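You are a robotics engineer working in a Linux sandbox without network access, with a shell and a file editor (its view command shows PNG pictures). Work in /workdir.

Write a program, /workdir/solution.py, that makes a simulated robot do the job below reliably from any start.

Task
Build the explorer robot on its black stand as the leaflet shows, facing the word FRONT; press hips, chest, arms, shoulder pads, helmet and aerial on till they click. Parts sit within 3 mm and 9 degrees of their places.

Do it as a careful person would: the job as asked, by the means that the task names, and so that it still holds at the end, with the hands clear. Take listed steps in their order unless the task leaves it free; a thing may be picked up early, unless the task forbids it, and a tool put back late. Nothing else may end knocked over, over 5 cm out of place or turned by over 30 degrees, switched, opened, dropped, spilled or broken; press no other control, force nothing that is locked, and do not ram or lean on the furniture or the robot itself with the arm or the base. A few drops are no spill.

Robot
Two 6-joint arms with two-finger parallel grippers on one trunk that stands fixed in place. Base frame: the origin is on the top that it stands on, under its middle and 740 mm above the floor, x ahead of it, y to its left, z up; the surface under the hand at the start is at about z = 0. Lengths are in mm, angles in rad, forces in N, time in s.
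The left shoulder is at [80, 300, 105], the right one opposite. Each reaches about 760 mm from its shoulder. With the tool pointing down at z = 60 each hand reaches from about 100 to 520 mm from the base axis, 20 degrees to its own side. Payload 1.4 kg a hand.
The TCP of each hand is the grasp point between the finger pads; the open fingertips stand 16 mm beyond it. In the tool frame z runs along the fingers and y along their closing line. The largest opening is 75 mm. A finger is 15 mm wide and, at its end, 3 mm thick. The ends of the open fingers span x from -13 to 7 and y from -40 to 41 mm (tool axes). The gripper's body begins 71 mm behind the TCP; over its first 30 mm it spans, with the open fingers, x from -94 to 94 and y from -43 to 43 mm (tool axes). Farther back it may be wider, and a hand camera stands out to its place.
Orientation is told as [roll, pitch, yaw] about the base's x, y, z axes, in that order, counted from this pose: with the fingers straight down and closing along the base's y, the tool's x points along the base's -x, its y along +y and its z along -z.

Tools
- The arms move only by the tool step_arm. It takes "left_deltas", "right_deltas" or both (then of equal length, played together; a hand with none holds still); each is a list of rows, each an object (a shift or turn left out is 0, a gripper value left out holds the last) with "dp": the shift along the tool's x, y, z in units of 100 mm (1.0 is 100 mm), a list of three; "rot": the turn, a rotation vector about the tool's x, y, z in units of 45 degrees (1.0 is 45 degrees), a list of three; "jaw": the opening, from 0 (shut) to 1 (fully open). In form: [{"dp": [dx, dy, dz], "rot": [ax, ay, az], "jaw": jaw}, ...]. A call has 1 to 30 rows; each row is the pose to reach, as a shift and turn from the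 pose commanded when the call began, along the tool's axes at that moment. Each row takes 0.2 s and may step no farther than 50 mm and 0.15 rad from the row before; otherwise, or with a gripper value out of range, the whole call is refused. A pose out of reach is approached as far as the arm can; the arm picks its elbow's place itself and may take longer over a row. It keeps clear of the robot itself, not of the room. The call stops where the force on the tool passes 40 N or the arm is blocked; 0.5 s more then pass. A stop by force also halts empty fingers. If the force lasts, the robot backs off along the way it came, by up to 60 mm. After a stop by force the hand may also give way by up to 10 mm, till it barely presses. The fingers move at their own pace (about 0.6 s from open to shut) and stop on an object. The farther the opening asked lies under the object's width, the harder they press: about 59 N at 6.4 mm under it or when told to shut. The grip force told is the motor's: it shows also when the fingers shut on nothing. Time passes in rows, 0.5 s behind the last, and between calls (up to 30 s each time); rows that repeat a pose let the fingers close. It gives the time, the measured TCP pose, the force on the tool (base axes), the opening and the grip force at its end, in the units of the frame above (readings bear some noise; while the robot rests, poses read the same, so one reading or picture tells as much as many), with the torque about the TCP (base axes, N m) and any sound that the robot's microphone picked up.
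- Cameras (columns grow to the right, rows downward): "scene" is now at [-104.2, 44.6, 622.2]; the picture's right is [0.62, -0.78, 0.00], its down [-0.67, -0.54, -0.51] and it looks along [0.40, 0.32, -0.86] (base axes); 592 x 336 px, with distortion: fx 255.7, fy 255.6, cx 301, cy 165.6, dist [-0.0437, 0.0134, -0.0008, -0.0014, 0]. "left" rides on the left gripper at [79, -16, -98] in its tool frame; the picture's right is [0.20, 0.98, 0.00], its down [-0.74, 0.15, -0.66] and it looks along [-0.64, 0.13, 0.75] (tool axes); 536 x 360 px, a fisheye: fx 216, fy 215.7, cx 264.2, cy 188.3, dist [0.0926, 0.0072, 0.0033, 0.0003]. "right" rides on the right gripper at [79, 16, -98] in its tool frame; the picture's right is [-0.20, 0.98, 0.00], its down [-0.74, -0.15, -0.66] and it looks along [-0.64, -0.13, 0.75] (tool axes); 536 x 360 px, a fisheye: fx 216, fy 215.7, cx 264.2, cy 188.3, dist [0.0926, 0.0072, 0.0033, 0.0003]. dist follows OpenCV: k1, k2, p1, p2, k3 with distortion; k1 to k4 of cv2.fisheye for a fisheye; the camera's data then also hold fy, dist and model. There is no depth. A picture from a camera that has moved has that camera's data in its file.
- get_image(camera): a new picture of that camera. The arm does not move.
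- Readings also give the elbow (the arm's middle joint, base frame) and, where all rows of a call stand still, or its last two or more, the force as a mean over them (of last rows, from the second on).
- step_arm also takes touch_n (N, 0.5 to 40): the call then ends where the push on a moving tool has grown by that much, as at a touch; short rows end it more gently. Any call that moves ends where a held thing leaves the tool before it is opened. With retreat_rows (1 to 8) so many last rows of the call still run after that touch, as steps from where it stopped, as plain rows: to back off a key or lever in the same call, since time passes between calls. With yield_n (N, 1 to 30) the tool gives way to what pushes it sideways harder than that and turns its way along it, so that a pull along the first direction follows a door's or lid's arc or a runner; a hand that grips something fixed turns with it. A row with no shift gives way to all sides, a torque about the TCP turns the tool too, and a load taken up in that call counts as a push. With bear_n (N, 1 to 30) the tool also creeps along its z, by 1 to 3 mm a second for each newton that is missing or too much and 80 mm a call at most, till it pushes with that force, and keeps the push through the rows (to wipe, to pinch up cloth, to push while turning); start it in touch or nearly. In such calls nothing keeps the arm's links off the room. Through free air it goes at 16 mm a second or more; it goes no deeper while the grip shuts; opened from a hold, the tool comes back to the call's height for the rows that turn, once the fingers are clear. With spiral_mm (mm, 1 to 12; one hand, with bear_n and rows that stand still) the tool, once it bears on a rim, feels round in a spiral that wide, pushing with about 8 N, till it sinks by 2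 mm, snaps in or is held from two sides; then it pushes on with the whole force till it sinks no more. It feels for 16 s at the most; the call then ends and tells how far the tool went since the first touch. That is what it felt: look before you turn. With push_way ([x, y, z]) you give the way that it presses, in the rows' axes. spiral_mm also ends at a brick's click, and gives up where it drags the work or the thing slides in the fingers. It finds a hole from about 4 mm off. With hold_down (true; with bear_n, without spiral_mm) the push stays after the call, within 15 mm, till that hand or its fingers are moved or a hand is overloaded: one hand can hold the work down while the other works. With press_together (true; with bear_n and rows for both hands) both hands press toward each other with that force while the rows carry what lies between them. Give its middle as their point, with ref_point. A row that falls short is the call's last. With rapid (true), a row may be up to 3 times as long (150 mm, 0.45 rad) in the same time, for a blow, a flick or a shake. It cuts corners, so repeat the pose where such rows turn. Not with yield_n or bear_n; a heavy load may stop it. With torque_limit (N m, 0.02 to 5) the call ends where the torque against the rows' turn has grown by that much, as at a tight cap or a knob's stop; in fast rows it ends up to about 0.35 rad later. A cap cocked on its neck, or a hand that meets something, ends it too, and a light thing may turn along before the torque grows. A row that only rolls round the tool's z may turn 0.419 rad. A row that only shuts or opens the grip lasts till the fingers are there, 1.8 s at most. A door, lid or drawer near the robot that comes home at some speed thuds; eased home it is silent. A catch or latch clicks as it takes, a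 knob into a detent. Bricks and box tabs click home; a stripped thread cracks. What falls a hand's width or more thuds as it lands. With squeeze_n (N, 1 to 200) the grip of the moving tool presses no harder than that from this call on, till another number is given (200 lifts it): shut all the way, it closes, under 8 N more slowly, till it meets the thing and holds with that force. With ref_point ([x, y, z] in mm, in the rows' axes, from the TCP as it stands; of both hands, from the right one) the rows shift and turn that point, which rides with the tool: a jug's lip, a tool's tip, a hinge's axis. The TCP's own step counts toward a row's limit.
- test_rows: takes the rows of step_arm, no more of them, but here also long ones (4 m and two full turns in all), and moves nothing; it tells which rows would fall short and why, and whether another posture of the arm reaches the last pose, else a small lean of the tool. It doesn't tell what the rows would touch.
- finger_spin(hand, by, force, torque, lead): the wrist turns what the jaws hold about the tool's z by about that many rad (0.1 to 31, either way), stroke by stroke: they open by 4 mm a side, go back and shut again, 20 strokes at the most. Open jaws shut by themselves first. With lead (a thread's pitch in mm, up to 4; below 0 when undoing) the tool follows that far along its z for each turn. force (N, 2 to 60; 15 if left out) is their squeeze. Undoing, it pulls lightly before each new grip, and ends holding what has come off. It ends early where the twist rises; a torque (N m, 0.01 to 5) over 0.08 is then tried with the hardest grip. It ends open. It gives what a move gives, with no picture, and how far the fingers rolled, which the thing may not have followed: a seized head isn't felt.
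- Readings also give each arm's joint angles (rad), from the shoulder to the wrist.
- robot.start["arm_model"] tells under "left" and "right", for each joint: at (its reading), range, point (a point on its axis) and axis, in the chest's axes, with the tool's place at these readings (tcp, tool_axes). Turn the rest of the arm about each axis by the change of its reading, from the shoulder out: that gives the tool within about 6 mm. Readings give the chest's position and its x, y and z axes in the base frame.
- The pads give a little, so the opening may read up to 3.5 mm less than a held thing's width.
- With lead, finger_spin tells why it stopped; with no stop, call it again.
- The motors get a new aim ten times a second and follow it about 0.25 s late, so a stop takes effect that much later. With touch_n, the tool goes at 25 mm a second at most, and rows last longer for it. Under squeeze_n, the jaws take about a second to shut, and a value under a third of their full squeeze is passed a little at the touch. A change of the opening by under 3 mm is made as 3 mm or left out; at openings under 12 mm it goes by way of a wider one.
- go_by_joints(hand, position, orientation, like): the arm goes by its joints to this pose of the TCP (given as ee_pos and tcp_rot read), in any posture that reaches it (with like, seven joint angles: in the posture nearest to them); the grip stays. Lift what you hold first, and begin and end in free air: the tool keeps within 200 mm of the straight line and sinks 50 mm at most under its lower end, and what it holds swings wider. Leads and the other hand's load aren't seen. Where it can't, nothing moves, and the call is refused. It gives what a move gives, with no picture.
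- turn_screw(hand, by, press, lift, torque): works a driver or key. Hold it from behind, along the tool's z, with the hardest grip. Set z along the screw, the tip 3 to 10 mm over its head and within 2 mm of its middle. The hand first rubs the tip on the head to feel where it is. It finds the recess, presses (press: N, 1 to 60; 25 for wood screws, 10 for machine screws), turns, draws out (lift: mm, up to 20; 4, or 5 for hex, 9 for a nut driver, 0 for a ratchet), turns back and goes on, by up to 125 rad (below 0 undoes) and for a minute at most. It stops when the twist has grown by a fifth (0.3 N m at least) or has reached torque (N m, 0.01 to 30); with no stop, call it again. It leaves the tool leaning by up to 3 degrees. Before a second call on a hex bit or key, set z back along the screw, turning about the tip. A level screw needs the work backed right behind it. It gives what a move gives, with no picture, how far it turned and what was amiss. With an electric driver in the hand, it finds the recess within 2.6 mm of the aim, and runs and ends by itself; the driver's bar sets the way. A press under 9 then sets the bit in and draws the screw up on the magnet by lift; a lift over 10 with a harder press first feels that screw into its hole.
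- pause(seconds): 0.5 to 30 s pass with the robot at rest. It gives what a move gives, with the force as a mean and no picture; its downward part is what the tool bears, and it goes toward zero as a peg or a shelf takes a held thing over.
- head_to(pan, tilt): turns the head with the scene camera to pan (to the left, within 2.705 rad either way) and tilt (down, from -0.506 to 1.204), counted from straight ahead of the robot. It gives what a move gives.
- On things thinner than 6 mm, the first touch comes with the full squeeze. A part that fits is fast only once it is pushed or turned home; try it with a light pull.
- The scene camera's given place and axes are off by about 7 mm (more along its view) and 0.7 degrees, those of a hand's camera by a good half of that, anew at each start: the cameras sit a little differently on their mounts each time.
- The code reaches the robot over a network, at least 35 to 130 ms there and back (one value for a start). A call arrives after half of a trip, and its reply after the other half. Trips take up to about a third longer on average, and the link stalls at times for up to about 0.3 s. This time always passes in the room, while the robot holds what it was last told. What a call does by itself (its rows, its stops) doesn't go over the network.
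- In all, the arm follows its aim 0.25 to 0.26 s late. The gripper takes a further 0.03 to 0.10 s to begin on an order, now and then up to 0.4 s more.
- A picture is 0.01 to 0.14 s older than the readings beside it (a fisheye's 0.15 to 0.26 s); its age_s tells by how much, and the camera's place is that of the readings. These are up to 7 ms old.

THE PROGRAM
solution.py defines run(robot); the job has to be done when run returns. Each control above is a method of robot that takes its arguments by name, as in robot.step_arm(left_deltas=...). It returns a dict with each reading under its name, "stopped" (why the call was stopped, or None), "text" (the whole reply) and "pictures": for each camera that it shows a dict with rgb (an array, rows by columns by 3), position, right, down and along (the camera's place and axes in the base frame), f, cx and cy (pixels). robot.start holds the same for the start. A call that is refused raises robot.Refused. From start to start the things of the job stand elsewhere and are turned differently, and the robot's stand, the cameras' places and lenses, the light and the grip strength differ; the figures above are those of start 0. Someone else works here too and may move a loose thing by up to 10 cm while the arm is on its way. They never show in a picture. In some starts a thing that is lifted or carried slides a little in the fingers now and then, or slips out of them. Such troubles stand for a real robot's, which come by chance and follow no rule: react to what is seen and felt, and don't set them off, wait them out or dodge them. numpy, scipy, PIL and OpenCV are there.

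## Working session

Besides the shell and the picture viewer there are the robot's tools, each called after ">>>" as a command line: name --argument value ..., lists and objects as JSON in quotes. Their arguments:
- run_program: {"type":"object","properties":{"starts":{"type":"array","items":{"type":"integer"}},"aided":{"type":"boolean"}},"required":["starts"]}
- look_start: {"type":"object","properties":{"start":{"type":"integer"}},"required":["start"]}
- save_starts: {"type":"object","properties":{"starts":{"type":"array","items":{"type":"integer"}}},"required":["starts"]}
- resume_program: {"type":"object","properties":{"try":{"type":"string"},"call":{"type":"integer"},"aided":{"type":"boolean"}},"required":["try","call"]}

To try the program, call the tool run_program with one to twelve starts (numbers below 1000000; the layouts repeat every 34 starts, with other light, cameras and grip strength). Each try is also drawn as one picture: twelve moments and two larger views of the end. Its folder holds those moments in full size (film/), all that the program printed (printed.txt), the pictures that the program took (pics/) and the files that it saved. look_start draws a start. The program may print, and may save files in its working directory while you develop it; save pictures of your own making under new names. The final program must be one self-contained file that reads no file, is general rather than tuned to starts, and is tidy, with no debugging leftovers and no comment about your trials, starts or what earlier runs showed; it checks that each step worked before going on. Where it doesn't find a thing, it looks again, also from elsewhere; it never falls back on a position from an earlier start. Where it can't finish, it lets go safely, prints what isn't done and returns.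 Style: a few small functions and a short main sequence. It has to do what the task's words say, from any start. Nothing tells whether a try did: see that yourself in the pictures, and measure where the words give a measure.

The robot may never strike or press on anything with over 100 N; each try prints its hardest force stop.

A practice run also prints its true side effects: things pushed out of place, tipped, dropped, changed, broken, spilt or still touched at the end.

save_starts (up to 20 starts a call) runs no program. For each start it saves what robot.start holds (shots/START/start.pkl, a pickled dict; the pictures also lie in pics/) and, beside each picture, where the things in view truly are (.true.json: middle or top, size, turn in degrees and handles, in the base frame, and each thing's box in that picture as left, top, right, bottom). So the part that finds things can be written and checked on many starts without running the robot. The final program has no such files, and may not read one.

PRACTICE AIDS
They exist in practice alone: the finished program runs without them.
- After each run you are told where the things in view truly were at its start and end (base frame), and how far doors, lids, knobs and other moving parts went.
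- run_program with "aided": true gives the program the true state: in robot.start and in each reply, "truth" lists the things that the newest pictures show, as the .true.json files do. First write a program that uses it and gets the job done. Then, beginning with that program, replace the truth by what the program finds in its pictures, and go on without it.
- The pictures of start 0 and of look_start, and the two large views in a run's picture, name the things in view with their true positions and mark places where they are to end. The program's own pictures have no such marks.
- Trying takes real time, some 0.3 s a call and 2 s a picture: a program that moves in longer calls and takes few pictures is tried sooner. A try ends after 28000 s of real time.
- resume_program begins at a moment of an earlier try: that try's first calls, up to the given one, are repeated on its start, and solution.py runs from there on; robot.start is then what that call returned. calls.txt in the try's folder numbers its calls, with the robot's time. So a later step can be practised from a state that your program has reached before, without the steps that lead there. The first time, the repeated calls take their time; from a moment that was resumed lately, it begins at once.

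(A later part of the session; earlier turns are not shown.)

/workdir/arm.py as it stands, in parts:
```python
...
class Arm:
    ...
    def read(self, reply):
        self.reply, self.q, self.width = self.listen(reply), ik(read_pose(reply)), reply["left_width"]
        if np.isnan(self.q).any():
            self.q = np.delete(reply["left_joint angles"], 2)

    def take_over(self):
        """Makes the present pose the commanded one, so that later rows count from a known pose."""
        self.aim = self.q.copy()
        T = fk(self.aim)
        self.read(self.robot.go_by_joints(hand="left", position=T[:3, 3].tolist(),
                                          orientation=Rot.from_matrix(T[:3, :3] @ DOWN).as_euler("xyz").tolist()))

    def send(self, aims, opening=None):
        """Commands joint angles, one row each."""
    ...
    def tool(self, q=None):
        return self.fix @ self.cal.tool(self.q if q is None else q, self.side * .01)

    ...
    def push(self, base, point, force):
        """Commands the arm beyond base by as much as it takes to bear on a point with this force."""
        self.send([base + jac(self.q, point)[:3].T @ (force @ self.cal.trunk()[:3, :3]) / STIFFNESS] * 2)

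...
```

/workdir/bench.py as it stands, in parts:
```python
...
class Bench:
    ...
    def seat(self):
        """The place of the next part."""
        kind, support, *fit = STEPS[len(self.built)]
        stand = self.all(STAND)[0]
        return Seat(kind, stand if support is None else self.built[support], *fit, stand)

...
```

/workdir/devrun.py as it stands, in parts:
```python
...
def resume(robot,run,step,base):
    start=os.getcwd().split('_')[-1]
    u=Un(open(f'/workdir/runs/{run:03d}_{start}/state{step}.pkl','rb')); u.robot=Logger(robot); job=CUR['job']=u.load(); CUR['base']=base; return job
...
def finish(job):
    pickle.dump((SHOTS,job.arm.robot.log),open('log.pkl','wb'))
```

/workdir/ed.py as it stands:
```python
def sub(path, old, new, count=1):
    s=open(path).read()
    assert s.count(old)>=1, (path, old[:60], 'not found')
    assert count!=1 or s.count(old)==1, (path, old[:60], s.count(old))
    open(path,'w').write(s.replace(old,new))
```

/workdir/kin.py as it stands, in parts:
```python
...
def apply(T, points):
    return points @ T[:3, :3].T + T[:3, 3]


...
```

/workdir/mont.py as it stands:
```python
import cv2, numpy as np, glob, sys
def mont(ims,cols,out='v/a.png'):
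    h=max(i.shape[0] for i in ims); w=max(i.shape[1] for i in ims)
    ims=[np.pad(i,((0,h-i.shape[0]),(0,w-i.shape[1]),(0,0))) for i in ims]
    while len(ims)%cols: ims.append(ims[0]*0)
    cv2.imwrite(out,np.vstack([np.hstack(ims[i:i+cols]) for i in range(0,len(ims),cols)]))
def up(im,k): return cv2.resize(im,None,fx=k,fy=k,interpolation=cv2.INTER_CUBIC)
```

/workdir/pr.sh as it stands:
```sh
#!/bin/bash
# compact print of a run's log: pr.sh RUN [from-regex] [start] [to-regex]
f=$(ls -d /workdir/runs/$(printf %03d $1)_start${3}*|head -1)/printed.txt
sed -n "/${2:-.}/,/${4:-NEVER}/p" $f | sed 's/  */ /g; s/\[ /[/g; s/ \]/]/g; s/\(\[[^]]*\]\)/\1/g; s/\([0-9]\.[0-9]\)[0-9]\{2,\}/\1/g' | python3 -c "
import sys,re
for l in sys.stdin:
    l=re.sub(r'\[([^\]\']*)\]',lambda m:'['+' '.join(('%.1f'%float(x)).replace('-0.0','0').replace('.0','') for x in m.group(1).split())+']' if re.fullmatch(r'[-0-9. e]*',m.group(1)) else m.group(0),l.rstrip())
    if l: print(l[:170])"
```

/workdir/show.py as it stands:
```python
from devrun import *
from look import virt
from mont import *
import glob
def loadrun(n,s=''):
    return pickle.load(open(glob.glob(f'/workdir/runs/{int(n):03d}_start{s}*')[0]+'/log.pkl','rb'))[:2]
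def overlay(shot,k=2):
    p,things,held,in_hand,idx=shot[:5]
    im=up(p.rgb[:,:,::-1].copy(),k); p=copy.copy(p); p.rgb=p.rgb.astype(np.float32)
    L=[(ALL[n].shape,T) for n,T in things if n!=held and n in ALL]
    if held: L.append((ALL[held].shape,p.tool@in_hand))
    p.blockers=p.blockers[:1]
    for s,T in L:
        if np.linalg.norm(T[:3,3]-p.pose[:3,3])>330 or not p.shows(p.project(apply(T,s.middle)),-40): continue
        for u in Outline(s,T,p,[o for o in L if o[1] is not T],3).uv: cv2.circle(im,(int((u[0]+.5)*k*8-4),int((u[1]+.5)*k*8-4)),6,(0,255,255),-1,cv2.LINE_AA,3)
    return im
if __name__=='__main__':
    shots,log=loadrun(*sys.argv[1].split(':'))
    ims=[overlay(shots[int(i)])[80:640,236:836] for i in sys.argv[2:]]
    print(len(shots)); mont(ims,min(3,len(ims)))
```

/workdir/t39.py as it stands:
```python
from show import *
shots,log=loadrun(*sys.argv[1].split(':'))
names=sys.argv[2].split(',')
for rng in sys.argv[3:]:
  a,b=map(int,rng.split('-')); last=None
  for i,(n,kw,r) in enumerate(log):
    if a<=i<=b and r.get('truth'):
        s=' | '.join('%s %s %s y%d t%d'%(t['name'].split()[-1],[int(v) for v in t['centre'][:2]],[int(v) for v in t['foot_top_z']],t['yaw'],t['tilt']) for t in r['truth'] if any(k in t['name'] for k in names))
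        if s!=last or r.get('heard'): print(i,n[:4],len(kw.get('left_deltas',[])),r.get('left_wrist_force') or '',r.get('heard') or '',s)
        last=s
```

```bash
cd /workdir; python t39.py 21:0 hip,chest,arm,stand 303-314 476-486; echo; python t39.py 21:2 hip,chest,arm,stand 349-359; echo; python t39.py 25:2 hip,chest,arm,stand 318-330; python - <<'E'
from show import *
shots,log=loadrun('21','0')
print(log[309][2]['truth'][0]); print(log[309][2]['text'][:900])
E
```

```text
303 step 3 [-0.6, -0.5, -1.5]  block [430, 249] [112, 162] y-135 t0 | chest [439, 239] [149, 207] y-136 t0 | arm [450, 298] [144, 222] y-134 t4 | arm [96, 132] [0, 75] y-163 t0
306 step 10 [-0.2, 0.5, -0.8]  block [430, 249] [112, 162] y-135 t0 | chest [439, 239] [149, 207] y-136 t0 | arm [451, 298] [132, 210] y-134 t3 | arm [96, 132] [0, 75] y-163 t0
307 step 6 [1.9, 0.6, 3.9]  block [430, 249] [112, 162] y-135 t0 | chest [439, 239] [149, 207] y-136 t0 | arm [451, 298] [118, 194] y-134 t1 | arm [96, 132] [0, 75] y-163 t0
308 step 3 [1.1, -0.3, 12.8]  block [430, 249] [112, 162] y-135 t0 | chest [439, 239] [148, 207] y-136 t0 | arm [451, 298] [117, 193] y-134 t0 | arm [96, 132] [0, 75] y-163 t0
309 step 2 [1.8, 0.0, 17.6] snap, pop block [430, 249] [111, 162] y-135 t0 | chest [439, 240] [147, 206] y-136 t1 | arm [451, 298] [115, 191] y-134 t0 | arm [96, 132] [0, 75] y-163 t0
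310 step 3 [-0.1, -0.8, 2.9] snap block [430, 249] [112, 162] y-135 t0 | chest [439, 240] [148, 206] y-136 t0 | arm [451, 298] [116, 191] y-134 t0 | arm [96, 132] [0, 75] y-163 t0
311 step 2 [0.5, -1.4, 0.3]  block [430, 249] [112, 162] y-135 t0 | chest [439, 239] [148, 206] y-136 t0 | arm [451, 297] [116, 191] y-134 t0 | arm [96, 132] [0, 75] y-163 t0
476 step 3 [0.6, -1.2, 11.8]  block [430, 249] [112, 162] y-135 t0 | chest [439, 239] [148, 206] y-136 t0 | arm [451, 297] [116, 191] y-134 t0 | arm [381, 228] [117, 192] y-136 t1
477 step 2 [2.0, -0.6, 17.1]  block [430, 249] [112, 162] y-135 t0 | chest [439, 239] [148, 206] y-136 t0 | arm [451, 297] [116, 191] y-134 t0 | arm [381, 228] [116, 192] y-136 t1
480 step 2 [1.8, 0.9, 28.4]  block [430, 249] [112, 162] y-135 t0 | chest [439, 239] [148, 206] y-136 t0 | arm [451, 297] [116, 191] y-134 t0 | arm [381, 228] [116, 192] y-135 t1
481 step 2 [-0.2, -2.0, 34.8] snap, pop, snap block [428, 248] [111, 166] y-135 t4 | chest [436, 237] [146, 211] y-136 t4 | arm [449, 296] [119, 198] y-135 t4 | arm [379, 227] [112, 190] y-136 t4
482 step 6 [-0.9, -1.2, 3.6]  block [429, 248] [111, 166] y-135 t4 | chest [436, 237] [146, 211] y-136 t4 | arm [449, 296] [120, 198] y-135 t4 | arm [379, 227] [113, 191] y-136 t4
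483 step 2 [-0.3, -0.9, 0.2]  block [430, 249] [114, 164] y-135 t0 | chest [440, 239] [150, 208] y-136 t0 | arm [451, 297] [118, 193] y-134 t0 | arm [381, 228] [118, 193] y-136 t0

349 step 7 [-0.4, 0.8, -0.9]  block [430, 249] [112, 162] y-135 t0 | chest [439, 239] [149, 207] y-136 t0 | arm [450, 298] [143, 221] y-134 t4 | arm [148, 234] [0, 75] y-119 t0
351 step 10 [1.0, 0.3, 0.3]  block [430, 249] [112, 162] y-135 t0 | chest [439, 239] [149, 207] y-136 t0 | arm [452, 298] [132, 209] y-134 t2 | arm [148, 234] [0, 75] y-119 t0
352 step 6 [-0.2, 0.0, 4.2]  block [430, 249] [112, 162] y-135 t0 | chest [439, 239] [149, 207] y-136 t0 | arm [452, 298] [118, 193] y-135 t1 | arm [148, 234] [0, 75] y-119 t0
353 step 3 [0.6, 1.4, 14.0]  block [430, 249] [112, 162] y-135 t0 | chest [439, 239] [148, 207] y-136 t0 | arm [452, 297] [117, 193] y-135 t1 | arm [148, 234] [0, 75] y-119 t0
354 step 2 [0.0, 0.8, 17.9] snap, pop block [430, 249] [111, 162] y-135 t1 | chest [440, 239] [147, 207] y-136 t1 | arm [452, 297] [115, 191] y-134 t1 | arm [148, 234] [0, 75] y-119 t0
355 step 3 [-0.9, 0.2, 0.5]  block [430, 249] [112, 163] y-135 t1 | chest [440, 240] [148, 207] y-136 t1 | arm [452, 297] [115, 191] y-134 t1 | arm [148, 234] [0, 75] y-119 t0
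356 step 2 [-0.8, 0.2, -0.9] snap block [430, 249] [112, 162] y-135 t0 | chest [439, 239] [148, 206] y-136 t0 | arm [451, 297] [116, 191] y-134 t0 | arm [148, 234] [0, 75] y-119 t0

318 get_ 0   block [430, 249] [112, 162] y-134 t0 | chest [439, 240] [148, 206] y-135 t0 | arm [450, 298] [116, 192] y-133 t0 | arm [382, 228] [117, 193] y-136 t1
319 step 4 [0.0, 0.0, -0.2]  block [430, 249] [112, 162] y-134 t0 | chest [439, 240] [148, 207] y-135 t0 | arm [450, 298] [116, 192] y-133 t0 | arm [381, 227] [116, 193] y-134 t1
320 step 2 [-0.2, -0.3, 8.1]  block [430, 249] [112, 162] y-134 t0 | chest [439, 240] [148, 207] y-135 t0 | arm [450, 298] [116, 192] y-133 t0 | arm [381, 227] [116, 193] y-133 t1
321 step 2 [-0.4, -0.5, 11.9]  block [430, 249] [112, 162] y-134 t0 | chest [439, 240] [148, 207] y-135 t0 | arm [450, 298] [117, 192] y-133 t0 | arm [381, 227] [116, 192] y-133 t1
324 step 2 [-1.7, -1.2, 17.3] snap, pop block [429, 249] [111, 163] y-134 t1 | chest [438, 239] [147, 207] y-135 t1 | arm [450, 298] [117, 192] y-133 t1 | arm [380, 227] [115, 191] y-133 t1
325 step 4 [-0.4, 0.1, 1.9]  block [430, 249] [112, 163] y-134 t1 | chest [438, 239] [147, 208] y-135 t1 | arm [450, 298] [117, 193] y-133 t1 | arm [380, 227] [115, 191] y-133 t1
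326 step 2 [-0.6, 0.5, -0.1]  block [430, 249] [112, 162] y-134 t0 | chest [439, 240] [148, 206] y-135 t0 | arm [450, 298] [116, 191] y-133 t0 | arm [381, 227] [116, 191] y-133 t0
{'name': 'purple boot', 'centre': [441.0, 268.0, 24.0], 'size': [28.0, 52.0, 16.0], 'yaw': -135.0, 'tilt': 0, 'foot_top_z': [16.0, 32.0]}
t: 640.0
left_ee_pos: [467.9, 283.3, 180.8]
left_tcp_rot: [0.019, -0.644, 0.743]
left_wrist_force: [1.8, 0.0, 17.6]
left_ft_torque: [-0.31, 0.31, 0.05]
left_width: 17.1
left_gripper_force: 59.0
left_joint angles: [0.171, 0.272, 0.0, 1.342, 1.114, 2.08, 0.813]
left_elbow: [150.1, 284.0, 359.1]
right_ee_pos: [298.6, -240.3, 127.4]
right_tcp_rot: [0.009, 0.004, 0.014]
right_wrist_force: [0.4, 0.8, 0.5]
right_ft_torque: [-0.02, 0.02, 0.0]
right_width: 75.1
right_gripper_force: 0.0
right_joint angles: [0.206, 0.066, 0.0, 1.749, 1.33, 1.562, 0.192]
right_elbow: [97.0, -292.1, 368.1]
left joints allow a turn about the tool's z of: [2.967, -1.222]
chest position: [0.2, 0.2, 105.0]
chest axes: [[1.0, 0.0, 0.0003], [0.0, 1.0, 0.0002], [-0.0003, -0.0002, 1.0]]
head pan, tilt: [0.675, 1.037]
heard: snap, pop
```

```bash
cd /workdir; for r in 27 28 29; do echo "== $r"; python t39.py $r:2 hip,helmet,stand 0-200 | cut -c1-170 | head -48; done
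```

```text
== 27
0 go_b 0 [-0.2, 0.4, 0.0]  block [429, 249] [112, 162] y-134 t0
4 step 2 [0.0, -0.5, -2.9]  block [430, 249] [112, 162] y-134 t0
5 step 2 [-0.7, 1.3, -3.4]  block [430, 249] [113, 163] y-134 t0
6 step 2 [-3.0, 1.3, -5.2]  block [430, 249] [117, 168] y-134 t1
7 step 2 [0.1, 0.0, -2.7]  block [437, 248] [126, 180] y-134 t3
8 step 2 [0.1, -0.4, -3.6]  block [466, 241] [143, 203] y-134 t10
9 step 4 [-0.6, 0.1, 6.2]  block [438, 246] [124, 177] y-134 t3
== 28
0 go_b 0 [-0.2, 0.4, 0.0]  block [429, 249] [112, 162] y-134 t0
6 step 3 [-1.9, -1.3, 21.5]  block [429, 250] [112, 162] y-134 t0
7 step 2 [-1.6, 1.7, 23.5]  block [429, 249] [112, 162] y-134 t0
10 step 2 [-2.0, 0.7, -3.3]  block [430, 249] [116, 166] y-134 t0
12 step 4 [0.3, 0.9, 8.1]  block [429, 249] [113, 164] y-134 t0
13 step 2 [0.4, 1.4, 17.4]  block [429, 249] [113, 163] y-134 t0
14 step 2 [-0.4, 0.5, 21.7]  block [429, 249] [112, 162] y-134 t0
17 step 3 [-2.9, 2.5, -5.3]  block [430, 249] [119, 170] y-134 t1
19 step 3 [0.3, -0.2, -2.1]  block [429, 250] [116, 166] y-134 t1
20 step 3 [-0.1, -0.6, 7.3]  block [429, 250] [113, 164] y-134 t0
21 step 2 [0.3, 0.1, 15.8]  block [429, 250] [113, 163] y-134 t0
22 step 2 [0.0, -0.3, 22.5]  block [429, 249] [112, 162] y-134 t0
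== 29
0 go_b 0 [-0.2, 0.4, 0.0]  block [429, 249] [112, 162] y-134 t0
2 step 4 [1.4, 2.2, 22.6]  block [429, 249] [112, 162] y-133 t0
3 step 3 [0.1, -0.9, 19.8]  block [430, 249] [111, 162] y-135 t0
4 step 4 [1.2, 0.2, 1.1]  block [430, 249] [112, 162] y-134 t0
5 step 7 [-1.0, -0.6, -3.8]  block [430, 250] [118, 169] y-134 t1
6 step 5 [2.4, 0.7, 3.2]  block [429, 250] [114, 164] y-134 t0
7 step 4 [1.1, -0.1, 15.6]  block [429, 250] [113, 163] y-134 t0
8 step 3 [0.5, 1.0, 26.3]  block [429, 249] [112, 162] y-134 t0
10 step 8 [-1.3, -0.2, -3.4]  block [429, 249] [122, 172] y-134 t1
11 step 6 [0.9, 0.7, 2.2]  block [429, 249] [114, 164] y-134 t0
12 step 4 [0.0, 0.0, 16.4]  block [429, 249] [113, 163] y-134 t0
13 step 3 [1.1, -0.2, 25.2]  block [429, 249] [112, 162] y-134 t0
15 step 9 [-2.1, 0.2, -4.3]  block [425, 251] [124, 176] y-133 t1
16 step 7 [-0.4, 2.3, 7.1]  block [424, 251] [124, 175] y-133 t1
```

```bash
cd /workdir; sed -n 348,360p runs/021_start2/calls.txt | cut -c1-150; ./pr.sh 21 "^9 " 2 "^10 " | tail -22; cat solution.py; cat shapes.py | sed -n 1,103p
```

```text
348 636.4 s step_arm
349 637.6 s step_arm
350 639.6 s step_arm
351 639.7 s get_image
352 642.7 s step_arm
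353 644.5 s step_arm
354 645.7 s step_arm
355 646.7 s step_arm
356 647.9 s step_arm
357 649.1 s step_arm
358 651.2 s step_arm
359 651.3 s get_image
360 659.8 s step_arm
9 right arm (call 309)
 pinch aerial 4.13 tilt -0.0 tip z 14.0 4.62 3.0 by 56.0
found 23 missing []
 plan 8.3 w 16 lean 44.0
 seen aerial 0.29 [-0.7 -0.1 0 0 0 0.2]
 gripped -0.9 share 0.37 in hand [-1.4 0.1 1.5 -0.8 0.1 -0.8]
 seen aerial 0.29 [1.7 0.2 0 0 0 -1.2]
 plan 3.3 w 18 lean 36.0
 seen right arm 0.17 [-0.1 -0.3 0 0 0 0.1]
 gripped -1.0 share 0.27 in hand [2 0.3 0.3 0.8 0.5 0.9]
 S 0.24 0.2 [-0.6 0.1 -0.2] at [-0.7 -2.1 17.5] rot [-0.4 3 0.1]
 S 0.28 0.26 [-0.1 0 0.1] at [1.9 -1.8 5.4] rot [1.2 3.7 0.1]
 miss [6.8 -0.1 0.5] 3
 engaged [0.2 -0.6 -6.1] [1 0.3 0.3]
 down [-0.4 -0.2 2.8] [-0.2 0 4.2] rot [-0.1 0.9 0]
 press 26 [2.1 -0.3 -3.3] [0 0.8 17.9] True rot [-0.5 -0.3 -0.3]
 mounted 0.15 [0 0 -4.7 0 0 2]
10 left arm (call 359)
import sys; sys.path.insert(0,'/workdir')
from devrun import *
def tell(job,tag):
    r=job.arm.reply
    print(tag,np.round(r['left_wrist_force'],0),'z %.1f'%r['left_ee_pos'][2],r.get('heard') or '',' '.join('%s %s %s y%d t%d'%(t['name'].split()[-1],[int(v) for v in t['centre'][:2]],[int(v) for v in t['foot_top_z']],t['yaw'],t['tilt']) for t in r.get('truth',[]) if any(k in t['name'] for k in ('hip',))))
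def run(robot):
    job=resume(robot,25,17,995); arm=job.arm; arm.read(robot.start); arm.opening=25; arm.take_over()
    try:
        arm.jaw(42); job.draw_back(job.built[16]); tell(job,'free')
        H=job.built[6].pose; R=H[:3,:3]@tool(120,40)@rz(-np.pi/2); tip=np.array([1,0,13.])
        T=pose(R,apply(H,np.array([30.,-8,13]))+3*Z-R@tip)
        before=pose(p=-45*T[:3,2])@T
        job.travel(before,0); job.look(); arm.slide(T,4); job.look(); arm.nudge(T,tip,.6); note('at',apply(inv(H)@arm.tool(),tip)); tell(job,'at')
        arm.slide(lifted(T,-5),3); base=arm.aim.copy(); job.look(); note('at',apply(inv(H)@arm.tool(),tip))
        for f in (12,20,28,36,44):
            arm.push(base,tip,-f*Z); tell(job,'down %d'%f)
        arm.send([base]*2); tell(job,'rest')
    except Exception: traceback.print_exc(file=sys.stdout)
    finish(job)
from calib import *

# Each paint's tint on an upright face (log red/green, log blue/green, log brightness, all against the mat's colour)
# and how far hue and brightness stray from that.
TINTS = {"white": (0, -.03, .3, .07, .4), "grey": (-.04, -.02, -.15, .07, .35), "black": (-.03, .02, -.85, .08, .35),
         "purple": (.44, .7, -.2, .2, .6), "orange": (.52, -.58, -.25, .17, .6), "blue": (-.68, .19, -.3, .16, .6),
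         "yellow": (.14, -.92, 0, .18, .6), "green": (-.27, -.56, -.25, .13, .6), "mat": (-.32, -.09, -.7, .07, .5),
         "wood": (.13, -.22, -.05, .055, .6), "visor": (-.5, .2, -.6, .3, .5), "hole": (0, 0, -1.3, .3, .6), "any": (0, 0, 0, 9, 9)}
PAINTS, PALETTE = list(TINTS), np.float32(list(TINTS.values()))
MAT, WOOD, HOLE, ANY = (PAINTS.index(name) for name in ("mat", "wood", "hole", "any"))

def likeness(tints, paint, rise=None):
    """From 0 to 1, how like a paint the tints are; rise is the upward part of the face's normal, if that is known."""
    p = PALETTE[paint]
    shade = tints[..., 2] - p[..., 2] - .55 * (.5 if rise is None else rise)
    d = ((tints[..., 0] - p[..., 0]) ** 2 + (tints[..., 1] - p[..., 1]) ** 2) / p[..., 3] ** 2
    return (1 + (d + (shade / p[..., 4]) ** 2 * (.3 if rise is None else 1)) / 6) ** -2

def tint(pic, mat_colour):
    logs = np.log(cv2.GaussianBlur(pic.rgb, (0, 0), .7) / mat_colour * [.7, 1, .9] + .08)
    red, blue = logs[..., 0] - logs[..., 1], logs[..., 2] - logs[..., 1]
    red = np.where(pic.rgb[..., 0] > 245, np.maximum(red, np.minimum(-.6 * blue, .13)), red)
    pic.tints = np.dstack([red, blue, logs.mean(-1)]).astype(np.float32)

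def ring(z, wx, wy, c=0.0, x=0.0, y=0.0):
    """Corners of a level rectangle, cut off by c."""
    a, b = wx / 2, wy / 2
    return [(x + i * u, y + j * v, z) for u, v in ([(a - c, b), (a, b - c)] if c else [(a, b)]) for i in (-1, 1) for j in (-1, 1)]

def disc(z, d, x=0.0, y=0.0):
    return [(x + d / 2 * np.cos(a), y + d / 2 * np.sin(a), z) for a in np.arange(16) * np.pi / 8]

def block(z0, z1, *size, **at):
    return ring(z0, *size, **at) + ring(z1, *size, **at)

def rod(z0, z1, d, **at):
    return disc(z0, d, **at) + disc(z1, d, **at)

def peg(z0, z1, w, tip, **at):
    return block(z0, z1 - tip, w, w, **at) + ring(z1, w - 2 * tip * .6, w - 2 * tip * .6, **at)

class Shape:
    """A union of painted convex solids."""

    def __init__(self, *solids):
        self.solids = solids
        self.points = np.vstack([p for _, p in solids]).astype(float)
        planes, first, paint, edges, start = [], [], [], [], 0
        for name, points in solids:
            hull = ConvexHull(points)
            alike = (np.abs(hull.equations[:, None] - hull.equations) < [.02, .02, .02, .3]).all(-1)
            faces, face = np.unique(alike.argmax(1), return_inverse=True)
            for i, corners in enumerate(hull.simplices):
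                for k, j in enumerate(hull.neighbors[i]):
                    if face[i] < face[j]:
                        edges.append([*np.delete(corners, k) + start, face[i] + len(planes), face[j] + len(planes)])
            first.append(len(planes)); planes += list(hull.equations[faces]); paint += [PAINTS.index(name)] * len(faces)
            start += len(points)
        self.planes, self.first, self.paint, self.edges = map(np.array, (planes, first, paint, edges))
        self.solid = np.searchsorted(self.first, np.arange(len(planes)), "right") - 1
        self.low, self.high = self.points.min(0), self.points.max(0)
        ends = self.points[self.edges[:, :2]]
        dots = np.vstack([np.linspace(a, b, int(np.linalg.norm(b - a) / 7) + 2) for a, b in ends])
        self.dots = dots[np.unique(np.rint(dots / 3), axis=0, return_index=True)[1]]
        self.middle, self.radius = (self.low + self.high) / 2, np.linalg.norm(self.high - self.low) / 2

    def cast(self, T, origin, rays):
        """Distance along each ray to the shape standing at T (inf for a miss), and the face that it meets."""
        o, r = (origin - T[:3, 3]) @ T[:3, :3], rays @ T[:3, :3]
        reach, face = np.full(len(r), np.inf), np.zeros(len(r), int)
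        v = self.middle - o
        near = np.nonzero(v @ v - np.maximum(r @ v, 0) ** 2 < self.radius ** 2)[0]
        if len(near):
            slope = (r[near] @ self.planes[:, :3].T).astype(np.float32) + np.float32(1e-9)
            t = -(self.planes[:, :3] @ o + self.planes[:, 3]).astype(np.float32) / slope
            enter = np.where(slope < 0, t, -np.inf)
            a = np.maximum.reduceat(enter, self.first, 1)
            a[(a > np.minimum.reduceat(np.where(slope > 0, t, np.inf), self.first, 1)) | (a < 0)] = np.inf
            reach[near] = a.min(1)
            face[near] = np.where(self.solid == a.argmin(1)[:, None], enter, -np.inf).argmax(1)
        return reach, face

    def gap(self, T, points):
        """How far points lie outside the shape (at least); below zero inside."""
        local = (points - T[:3, 3]) @ T[:3, :3]
        return np.maximum.reduceat(local @ self.planes[:, :3].T + self.planes[:, 3], self.first, -1).min(-1)

FINGER = [(14.7, -3.8, 6.3, .1, 2.6), (8.7, -11, 6.1, .3, 3.8), (-6.3, -23.3, 6, .6, 5.9), (-23.3, -33.7, 8.6, .5, 9.1),
          (-46.3, -51, 9.4, 1.1, 17.4), (-63, -56, 11, 1, 24)]

def finger_solids(width, count):
    cuts = [[[(x, s * (width / 2 + gap + t), z) for x in (a, b) for t in (0, thick)] for z, a, b, gap, thick in FINGER] for s in (-1, 1)]
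    return [("any", c[k] + c[k + 1]) for c in cuts for k in range(count)]

@lru_cache(100)
def gripper(width):
    """The fingers at an opening, and the body behind them, in the tool frame."""
    return Shape(*finger_solids(width, 5), ("any", block(-100, -63, 106, max(86, width + 50), x=-41)))

LENS = pose(np.array([[.203, -.738, -.643], [.979, .153, .133], [0, -.657, .754]]), (79, -16, -98))
WRIST = Shape(("any", apply(LENS, np.array(block(-24, 3, 24, 24)))), ("any", block(-135, -100, 76, 30, x=34, y=-16)),
              ("any", rod(-200, -100, 72, x=-44)))
BODY = Shape(("any", rod(0, 160, 132, x=60, y=300)), ("any", block(0, 4, 76, 216, x=50, y=300)), ("any", rod(0, 600, 120, x=-12, y=-8)))
```

```bash
cd /workdir; cat > exp.py <<'E'
from devrun import *
def tell(job,tag,names=('hip','arm')):
    r=job.arm.reply
    F=np.array(r['left_wrist_force'])@rz(np.radians(-135)); Tq=np.array(r['left_ft_torque'])@rz(np.radians(-135))
    print(tag,'F',np.round(F,0),'T%.2f'%Tq[1],'z%.1f'%r['left_ee_pos'][2],(r.get('heard') or '').upper(),' '.join('%s[%d %d]t%d'%(t['name'].split()[-1][0],*t['foot_top_z'],t['tilt']) for t in r.get('truth',[]) if any(k in t['name'] for k in names) and t['foot_top_z'][0]>50))
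def begin(robot,run,step,call,opening):
    job=resume(robot,run,step,call); arm=job.arm; arm.read(robot.start); arm.opening=opening; arm.take_over(); arm.snaps=arm.pops=0
    return job,arm
FX=rz(np.radians(-135))@X
E
cat > solution.py <<'E'
import sys; sys.path.insert(0,'/workdir')
from exp import *
def run(robot):
    job,arm=begin(robot,21,9,353,11)
    try:
        point=apply(inv(arm.tool())@job.seat().at(2),RIGHT_ARM.mouth); print(point)
        base=arm.aim.copy(); tell(job,'start')
        for f in range(10,45,2):
            arm.push(base,point,-f*(Z-.5*FX)); tell(job,f)
            if arm.snaps: break
        arm.send([base]*2); tell(job,'rest')
        for rep in range(4):
            pops=arm.pops
            for f,o in ((20,0),(28,0),(34,0),(40,0),(40,.1),(40,.2),(40,.3),(40,.4)):
                arm.push(base,point,-f*(Z+o*FX)); tell(job,'%d/%.1f'%(f,o))
                if arm.pops>pops: break
            arm.send([base]*2); arm.jaw(20); tell(job,'rest'); arm.jaw(11)
    except Exception: traceback.print_exc(file=sys.stdout)
    finish(job)
E
```

```text
(no output)
```

>>> resume_program --try "021_start2" --call 353 --aided true

```text
start 2: the program crashed; ended at 645 s after 0 calls; force stops 0; side effects: fig arm a is still touched; picture: runs/031_start2/film.png
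truly, at the start (base frame, mm): purple boot middle [365.0, 445.0, 8.0], turned -113.0 degrees; white shin middle [377.0, 349.0, 22.0], turned -105.0 degrees; grey thigh middle [526.0, 301.0, 18.0], turned -154.0 degrees; purple boot middle [234.0, 302.0, 8.0], turned -146.0 degrees; white shin middle [325.0, 159.0, 22.0], turned -158.0 degrees; grey thigh middle [357.0, 84.0, 18.0], turned -154.0 degrees; black waist middle [533.0, 381.0, 8.0], turned -163.0 degrees; blue air tank middle [308.0, 47.0, 23.0], turned -150.0 degrees; blue air tank middle [296.0, 5.0, 23.0], turned -98.0 degrees; grey backpack middle [246.0, 71.0, 11.0], turned -136.0 degrees; flag middle [236.0, -78.0, 47.0], turned -135.0 degrees; yellow lantern middle [202.0, -21.0, 33.0], turned -135.0 degrees; white hip block middle [504.0, 495.0, 25.0], turned -108.0 degrees; purple chest middle [643.0, 371.0, 29.0], turned -141.0 degrees; white arm middle [549.0, 584.0, 38.0], turned -129.0 degrees; white arm middle [148.0, 234.0, 38.0], turned -119.0 degrees
truly, at the end (base frame, mm): purple boot middle [411.0, 238.0, 24.0], turned -135.0 degrees; white shin middle [445.0, 263.0, 54.0], turned -135.0 degrees; grey thigh middle [446.0, 263.0, 94.0], turned -135.0 degrees; purple boot middle [440.0, 268.0, 24.0], turned -134.0 degrees; white shin middle [415.0, 234.0, 54.0], turned -135.0 degrees; grey thigh middle [416.0, 232.0, 94.0], turned 136.0 degrees; black waist middle [431.0, 248.0, 140.0], turned -134.0 degrees; blue air tank middle [308.0, 47.0, 23.0], turned -150.0 degrees; blue air tank middle [296.0, 5.0, 23.0], turned -98.0 degrees; grey backpack middle [246.0, 71.0, 11.0], turned -136.0 degrees; flag middle [236.0, -78.0, 47.0], turned -135.0 degrees; yellow lantern middle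 [202.0, -21.0, 33.0], turned -135.0 degrees; white hip block middle [430.0, 249.0, 137.0], turned -135.0 degrees; purple chest middle [439.0, 239.0, 178.0], turned -136.0 degrees; white arm middle [452.0, 297.0, 155.0], turned -135.0 degrees; white arm middle [148.0, 234.0, 38.0], turned -119.0 degrees
Traceback (most recent call last):
  File "solution.py", line 4, in run
    job,arm=begin(robot,21,9,353,11)
            ~~~~~^^^^^^^^^^^^^^^^^^^
  File "/workdir/exp.py", line 7, in begin
    job=resume(robot,run,step,call); arm=job.arm; arm.read(robot.start); arm.opening=opening; arm.take_over(); arm.snaps=arm.pops=0
                                                  ~~~~~~~~^^^^^^^^^^^^^
  File "/workdir/arm.py", line 48, in read
    self.reply, self.q, self.width = self.listen(reply), ik(read_pose(reply)), reply["left_width"]
                                     ~~~~~~~~~~~^^^^^^^
  File "/workdir/arm.py", line 44, in listen
    self.snaps, self.pops = self.snaps + heard.count("snap"), self.pops + heard.count("pop")
                            ^^^^^^^^^^
AttributeError: 'Arm' object has no attribute 'snaps'. Did you mean: 'snap'?
```

```bash
cd /workdir; python - <<'E'
from ed import sub
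sub('exp.py',"arm=job.arm; arm.read","arm=job.arm; arm.snaps=arm.pops=0; arm.shunned=[]; arm.read")
E
```

```text
(no output)
```

>>> resume_program --try "021_start2" --call 353 --aided true

```text
start 2: the program ran to its end; ended at 691 s after 42 calls; force stops 0; side effects: fig arm a is still touched; picture: runs/032_start2/film.png
truly, at the start (base frame, mm): purple boot middle [365.0, 445.0, 8.0], turned -113.0 degrees; white shin middle [377.0, 349.0, 22.0], turned -105.0 degrees; grey thigh middle [526.0, 301.0, 18.0], turned -154.0 degrees; purple boot middle [234.0, 302.0, 8.0], turned -146.0 degrees; white shin middle [325.0, 159.0, 22.0], turned -158.0 degrees; grey thigh middle [357.0, 84.0, 18.0], turned -154.0 degrees; black waist middle [533.0, 381.0, 8.0], turned -163.0 degrees; blue air tank middle [308.0, 47.0, 23.0], turned -150.0 degrees; blue air tank middle [296.0, 5.0, 23.0], turned -98.0 degrees; grey backpack middle [246.0, 71.0, 11.0], turned -136.0 degrees; flag middle [236.0, -78.0, 47.0], turned -135.0 degrees; yellow lantern middle [202.0, -21.0, 33.0], turned -135.0 degrees; white hip block middle [504.0, 495.0, 25.0], turned -108.0 degrees; purple chest middle [643.0, 371.0, 29.0], turned -141.0 degrees; white arm middle [549.0, 584.0, 38.0], turned -129.0 degrees; white arm middle [148.0, 234.0, 38.0], turned -119.0 degrees
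truly, at the end (base frame, mm): purple boot middle [412.0, 238.0, 24.0], turned -134.0 degrees; white shin middle [445.0, 263.0, 54.0], turned -134.0 degrees; grey thigh middle [446.0, 262.0, 94.0], turned -134.0 degrees; purple boot middle [441.0, 268.0, 24.0], turned -134.0 degrees; white shin middle [416.0, 233.0, 54.0], turned -134.0 degrees; grey thigh middle [417.0, 232.0, 94.0], turned 136.0 degrees; black waist middle [431.0, 247.0, 142.0], turned -134.0 degrees; blue air tank middle [308.0, 47.0, 23.0], turned -150.0 degrees; blue air tank middle [296.0, 5.0, 23.0], turned -98.0 degrees; grey backpack middle [246.0, 71.0, 11.0], turned -136.0 degrees; flag middle [236.0, -78.0, 47.0], turned -135.0 degrees; yellow lantern middle [202.0, -21.0, 33.0], turned -135.0 degrees; white hip block middle [430.0, 248.0, 139.0], turned -134.0 degrees; purple chest middle [440.0, 239.0, 179.0], turned -135.0 degrees; white arm middle [451.0, 297.0, 155.0], turned -133.0 degrees; white arm middle [148.0, 234.0, 38.0], turned -119.0 degrees
[16.69 -0.71 -7.92]
start F [ 1. -0.  2.] T-0.06 z187.7  b[112 162]t0 a[118 193]t1
10 F [-5.  1.  8.] T-0.18 z185.4  b[112 162]t0 a[118 193]t1
12 F [-6.  2. 10.] T-0.18 z185.1  b[112 162]t0 a[118 193]t1
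14 F [-6. -0. 11.] T-0.20 z184.4  b[112 162]t0 a[118 193]t0
16 F [-7. -0. 12.] T-0.23 z184.0  b[112 162]t0 a[118 193]t0
18 F [-8.  0. 14.] T-0.25 z183.7  b[112 162]t0 a[118 193]t0
20 F [-9.  1. 16.] T-0.32 z182.6  b[112 162]t0 a[117 193]t0
22 F [-9.  1. 17.] T-0.34 z182.3  b[112 162]t0 a[117 193]t0
24 F [-11.  -1.  18.] T-0.29 z180.0 SNAP b[112 162]t0 a[117 192]t0
rest F [ 2. -0.  2.] T-0.04 z186.7  b[112 162]t0 a[117 192]t0
20/0.0 F [-2.  0. 16.] T-0.49 z182.6  b[112 162]t0 a[117 192]t0
28/0.0 F [-2. -0. 21.] T-0.40 z177.8 POP b[111 163]t1 a[114 191]t2
rest F [ 0. -1. -0.] T0.04 z186.1  b[112 162]t0 a[117 192]t0
20/0.0 F [-2. -1. 15.] T-0.42 z182.2  b[112 162]t0 a[117 192]t0
28/0.0 F [-2.  0. 20.] T-0.49 z178.0 POP b[111 163]t1 a[115 191]t1
rest F [-0. -1. -0.] T0.04 z184.7  b[112 162]t0 a[116 191]t0
20/0.0 F [-2.  2. 16.] T-0.46 z180.7  b[112 162]t0 a[116 191]t0
28/0.0 F [-4.  0. 20.] T-0.43 z177.1  b[111 162]t1 a[115 191]t1
34/0.0 F [-2. -1. 24.] T-0.47 z172.5  b[111 162]t1 a[115 191]t1
40/0.0 F [-5. -0. 26.] T-0.43 z169.9  b[111 165]t3 a[113 190]t3
40/0.1 F [-1. -1. 26.] T-0.44 z169.1  b[111 166]t4 a[112 190]t5
40/0.2 F [ 2. -0. 27.] T-0.48 z169.2  b[111 166]t5 a[112 190]t5
40/0.3 F [ 4. -1. 26.] T-0.52 z169.0  b[111 169]t6 a[111 191]t7
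40/0.4 F [ 2. -1. 24.] T-0.57 z166.0  b[112 176]t13 a[109 191]t13
rest F [ 1. -0. -1.] T0.00 z179.0  b[114 164]t0 a[118 193]t0
20/0.0 F [-5.  1. 12.] T-0.28 z174.1  b[113 164]t1 a[116 192]t1
28/0.0 F [-6. -0. 18.] T-0.29 z168.8  b[111 166]t4 a[113 191]t4
34/0.0 F [-7. -1. 21.] T-0.25 z166.8  b[111 166]t4 a[113 191]t5
40/0.0 F [-6.  0. 23.] T-0.23 z161.9  b[111 166]t5 a[112 191]t5
40/0.1 F [-2.  1. 24.] T-0.30 z162.0  b[111 167]t5 a[112 190]t5
40/0.2 F [ 1. -0. 25.] T-0.31 z162.0  b[111 167]t5 a[112 190]t5
40/0.3 F [ 3. -1. 23.] T-0.34 z161.4  b[111 170]t7 a[111 191]t7
40/0.4 F [ 3. -0. 22.] T-0.55 z161.9  b[112 175]t11 a[110 191]t11
rest F [ 0. -1. -0.] T-0.04 z176.1  b[114 164]t0 a[118 193]t0
```

```bash
cd /workdir; cat runs/032_start2/printed.txt
```

```text
[16.69 -0.71 -7.92]
start F [ 1. -0.  2.] T-0.06 z187.7  b[112 162]t0 a[118 193]t1
10 F [-5.  1.  8.] T-0.18 z185.4  b[112 162]t0 a[118 193]t1
12 F [-6.  2. 10.] T-0.18 z185.1  b[112 162]t0 a[118 193]t1
14 F [-6. -0. 11.] T-0.20 z184.4  b[112 162]t0 a[118 193]t0
16 F [-7. -0. 12.] T-0.23 z184.0  b[112 162]t0 a[118 193]t0
18 F [-8.  0. 14.] T-0.25 z183.7  b[112 162]t0 a[118 193]t0
20 F [-9.  1. 16.] T-0.32 z182.6  b[112 162]t0 a[117 193]t0
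22 F [-9.  1. 17.] T-0.34 z182.3  b[112 162]t0 a[117 193]t0
24 F [-11.  -1.  18.] T-0.29 z180.0 SNAP b[112 162]t0 a[117 192]t0
rest F [ 2. -0.  2.] T-0.04 z186.7  b[112 162]t0 a[117 192]t0
20/0.0 F [-2.  0. 16.] T-0.49 z182.6  b[112 162]t0 a[117 192]t0
28/0.0 F [-2. -0. 21.] T-0.40 z177.8 POP b[111 163]t1 a[114 191]t2
rest F [ 0. -1. -0.] T0.04 z186.1  b[112 162]t0 a[117 192]t0
20/0.0 F [-2. -1. 15.] T-0.42 z182.2  b[112 162]t0 a[117 192]t0
28/0.0 F [-2.  0. 20.] T-0.49 z178.0 POP b[111 163]t1 a[115 191]t1
rest F [-0. -1. -0.] T0.04 z184.7  b[112 162]t0 a[116 191]t0
20/0.0 F [-2.  2. 16.] T-0.46 z180.7  b[112 162]t0 a[116 191]t0
28/0.0 F [-4.  0. 20.] T-0.43 z177.1  b[111 162]t1 a[115 191]t1
34/0.0 F [-2. -1. 24.] T-0.47 z172.5  b[111 162]t1 a[115 191]t1
40/0.0 F [-5. -0. 26.] T-0.43 z169.9  b[111 165]t3 a[113 190]t3
40/0.1 F [-1. -1. 26.] T-0.44 z169.1  b[111 166]t4 a[112 190]t5
40/0.2 F [ 2. -0. 27.] T-0.48 z169.2  b[111 166]t5 a[112 190]t5
40/0.3 F [ 4. -1. 26.] T-0.52 z169.0  b[111 169]t6 a[111 191]t7
40/0.4 F [ 2. -1. 24.] T-0.57 z166.0  b[112 176]t13 a[109 191]t13
rest F [ 1. -0. -1.] T0.00 z179.0  b[114 164]t0 a[118 193]t0
20/0.0 F [-5.  1. 12.] T-0.28 z174.1  b[113 164]t1 a[116 192]t1
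28/0.0 F [-6. -0. 18.] T-0.29 z168.8  b[111 166]t4 a[113 191]t4
34/0.0 F [-7. -1. 21.] T-0.25 z166.8  b[111 166]t4 a[113 191]t5
40/0.0 F [-6.  0. 23.] T-0.23 z161.9  b[111 166]t5 a[112 191]t5
40/0.1 F [-2.  1. 24.] T-0.30 z162.0  b[111 167]t5 a[112 190]t5
40/0.2 F [ 1. -0. 25.] T-0.31 z162.0  b[111 167]t5 a[112 190]t5
40/0.3 F [ 3. -1. 23.] T-0.34 z161.4  b[111 170]t7 a[111 191]t7
40/0.4 F [ 3. -0. 22.] T-0.55 z161.9  b[112 175]t11 a[110 191]t11
rest F [ 0. -1. -0.] T-0.04 z176.1  b[114 164]t0 a[118 193]t0
```

```bash
cd /workdir; python t39.py 32:2 hip,chest,arm,waist 0-24 | sed 's/| arm \[148.*//' | cut -c1-200; python t39.py 21:2 hip,chest,waist,thigh 222-230 300-308 | cut -c1-200
```

```text
0 go_b 0 [-0.9, -0.6, 1.6]  waist [431, 248] [132, 148] y-134 t0 | block [430, 249] [112, 162] y-135 t0 | chest [439, 239] [149, 207] y-136 t0 | arm [452, 297] [118, 193] y-135 t1 
2 step 2 [5.3, 2.8, 10.4]  waist [431, 248] [132, 148] y-134 t0 | block [430, 249] [112, 162] y-135 t0 | chest [439, 239] [149, 207] y-136 t0 | arm [451, 297] [118, 193] y-135 t1 
3 step 2 [3.9, 4.4, 11.1]  waist [431, 248] [132, 148] y-134 t0 | block [430, 249] [112, 162] y-135 t0 | chest [439, 239] [149, 207] y-136 t0 | arm [451, 297] [118, 193] y-135 t0 
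6 step 2 [7.0, 5.2, 16.3]  waist [431, 248] [132, 148] y-134 t0 | block [430, 249] [112, 162] y-135 t0 | chest [439, 239] [149, 207] y-136 t0 | arm [451, 297] [117, 193] y-135 t0 
8 step 2 [7.4, 8.3, 18.3] snap waist [431, 248] [132, 148] y-134 t0 | block [430, 249] [112, 162] y-135 t0 | chest [439, 239] [149, 207] y-136 t0 | arm [451, 297] [117, 192] y-134 t0 
10 step 3 [1.8, 1.4, 15.6]  waist [431, 248] [132, 148] y-134 t0 | block [430, 249] [112, 162] y-135 t0 | chest [439, 239] [148, 207] y-136 t0 | arm [451, 297] [117, 192] y-134 t0 
11 step 2 [1.4, 1.9, 20.6] pop waist [432, 248] [132, 149] y-134 t1 | block [430, 249] [111, 163] y-135 t1 | chest [440, 240] [147, 208] y-136 t2 | arm [452, 298] [114, 191] y-134 t2 
12 step 4 [-0.2, -0.6, -0.1] snap waist [433, 249] [133, 150] y-134 t1 | block [431, 250] [113, 164] y-134 t1 | chest [441, 241] [149, 208] y-136 t1 | arm [453, 299] [116, 192] y-134 t1 
13 step 2 [-0.9, 0.4, -0.3]  waist [431, 247] [132, 148] y-134 t0 | block [430, 249] [112, 162] y-134 t0 | chest [439, 239] [149, 207] y-136 t0 | arm [451, 297] [117, 192] y-134 t0 
15 step 3 [0.2, 2.3, 14.9]  waist [431, 247] [132, 148] y-134 t0 | block [430, 249] [112, 162] y-134 t0 | chest [439, 239] [148, 207] y-136 t0 | arm [451, 297] [117, 192] y-134 t0 
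16 step 2 [1.4, 1.1, 20.2] pop waist [432, 248] [132, 148] y-134 t1 | block [430, 249] [111, 163] y-134 t1 | chest [440, 240] [147, 207] y-135 t1 | arm [451, 297] [115, 191] y-134 t1 
17 step 4 [0.4, -0.1, 1.3]  waist [432, 248] [132, 149] y-134 t1 | block [430, 249] [112, 163] y-134 t1 | chest [440, 240] [147, 208] y-135 t1 | arm [451, 298] [115, 191] y-134 t1 
18 step 2 [-0.5, 0.5, -0.1]  waist [431, 247] [132, 148] y-134 t0 | block [430, 249] [112, 162] y-134 t0 | chest [439, 239] [148, 206] y-135 t0 | arm [451, 297] [116, 191] y-134 t0 
19 step 2 [-0.5, 0.7, 0.3]  waist [431, 247] [132, 148] y-134 t0 | block [430, 249] [112, 162] y-135 t0 | chest [439, 239] [148, 206] y-136 t0 | arm [451, 297] [116, 191] y-134 t0 
20 step 3 [2.8, 0.6, 15.7]  waist [431, 247] [132, 148] y-134 t0 | block [430, 249] [112, 162] y-134 t0 | chest [439, 239] [148, 206] y-136 t0 | arm [451, 297] [116, 191] y-134 t0 
21 step 2 [3.1, 2.7, 19.7]  waist [431, 247] [131, 148] y-134 t1 | block [430, 249] [111, 162] y-134 t1 | chest [440, 239] [147, 207] y-135 t1 | arm [451, 297] [115, 191] y-134 t1 
23 step 2 [2.9, 3.6, 26.5]  waist [432, 248] [132, 150] y-134 t3 | block [431, 249] [111, 165] y-134 t3 | chest [442, 241] [146, 210] y-135 t3 | arm [452, 298] [113, 190] y-134 t3 
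24 step 2 [0.5, 1.6, 26.1]  waist [433, 249] [132, 151] y-134 t4 | block [431, 250] [111, 166] y-134 t4 | chest [443, 242] [146, 211] y-135 t5 | arm [453, 299] [112, 190] y-134 t5 
222 step 10 [-0.6, -0.4, 1.0]  thigh [446, 263] [76, 112] y-135 t0 | thigh [416, 232] [76, 112] y136 t0 | waist [533, 381] [0, 16] y-163 t0 | block [430, 249] [118, 169] y-135 t1 | chest [643, 371] [0
223 step 4 [1.1, -0.6, 2.0]  thigh [446, 263] [76, 112] y-135 t0 | thigh [416, 232] [76, 112] y136 t0 | waist [533, 381] [0, 16] y-163 t0 | block [430, 249] [114, 164] y-135 t1 | chest [643, 371] [0, 
224 step 3 [2.7, 0.7, 11.3]  thigh [446, 263] [76, 112] y-135 t0 | thigh [416, 232] [76, 112] y136 t0 | waist [533, 381] [0, 16] y-163 t0 | block [430, 249] [113, 164] y-135 t1 | chest [643, 371] [0, 
225 step 2 [1.6, 0.0, 14.2]  thigh [446, 263] [76, 112] y-135 t0 | thigh [416, 232] [76, 112] y136 t0 | waist [533, 381] [0, 16] y-163 t0 | block [429, 249] [113, 164] y-135 t1 | chest [643, 371] [0, 
226 step 2 [1.2, 0.3, 19.7]  thigh [446, 263] [76, 112] y-135 t0 | thigh [416, 232] [76, 112] y136 t0 | waist [533, 381] [0, 16] y-163 t0 | block [429, 249] [113, 163] y-135 t1 | chest [643, 371] [0, 
227 step 2 [3.8, 0.0, 23.0] snap thigh [446, 263] [76, 112] y-135 t0 | thigh [416, 232] [76, 112] y136 t0 | waist [533, 381] [0, 16] y-163 t0 | block [430, 249] [112, 163] y-135 t1 | chest [643, 371] 
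229 step 2 [0.6, 0.0, 0.2]  thigh [446, 263] [76, 112] y-135 t0 | thigh [416, 232] [76, 112] y136 t0 | waist [533, 381] [0, 16] y-163 t0 | block [430, 249] [112, 162] y-135 t0 | chest [643, 371] [0, 5
300 step 10 [-0.7, 0.3, -1.2]  thigh [446, 263] [76, 112] y-135 t0 | thigh [416, 232] [76, 112] y136 t0 | waist [431, 248] [132, 148] y-134 t0 | block [430, 249] [112, 162] y-135 t0 | chest [440, 239]
301 step 4 [1.3, -1.7, 2.6]  thigh [446, 263] [76, 112] y-135 t0 | thigh [416, 232] [76, 112] y136 t0 | waist [431, 248] [132, 148] y-134 t0 | block [430, 249] [112, 162] y-135 t0 | chest [439, 240] [
302 step 3 [1.6, -1.6, 11.1]  thigh [446, 263] [76, 112] y-135 t0 | thigh [416, 232] [76, 112] y136 t0 | waist [431, 248] [132, 148] y-134 t0 | block [430, 249] [112, 162] y-135 t0 | chest [439, 240] 
303 step 2 [2.3, -1.1, 15.5]  thigh [446, 263] [76, 112] y-135 t0 | thigh [416, 232] [76, 112] y136 t0 | waist [431, 248] [132, 148] y-134 t0 | block [430, 249] [112, 162] y-135 t0 | chest [439, 239] 
304 step 2 [2.6, -0.8, 20.0] snap thigh [446, 263] [76, 112] y-135 t0 | thigh [416, 232] [76, 112] y136 t0 | waist [431, 248] [132, 148] y-134 t0 | block [430, 249] [112, 162] y-135 t0 | chest [439, 2
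306 step 2 [-0.5, -0.7, 0.8]  thigh [446, 263] [76, 112] y-135 t0 | thigh [416, 232] [76, 112] y136 t0 | waist [431, 248] [132, 148] y-134 t0 | block [430, 249] [112, 162] y-135 t0 | chest [439, 239] 
```

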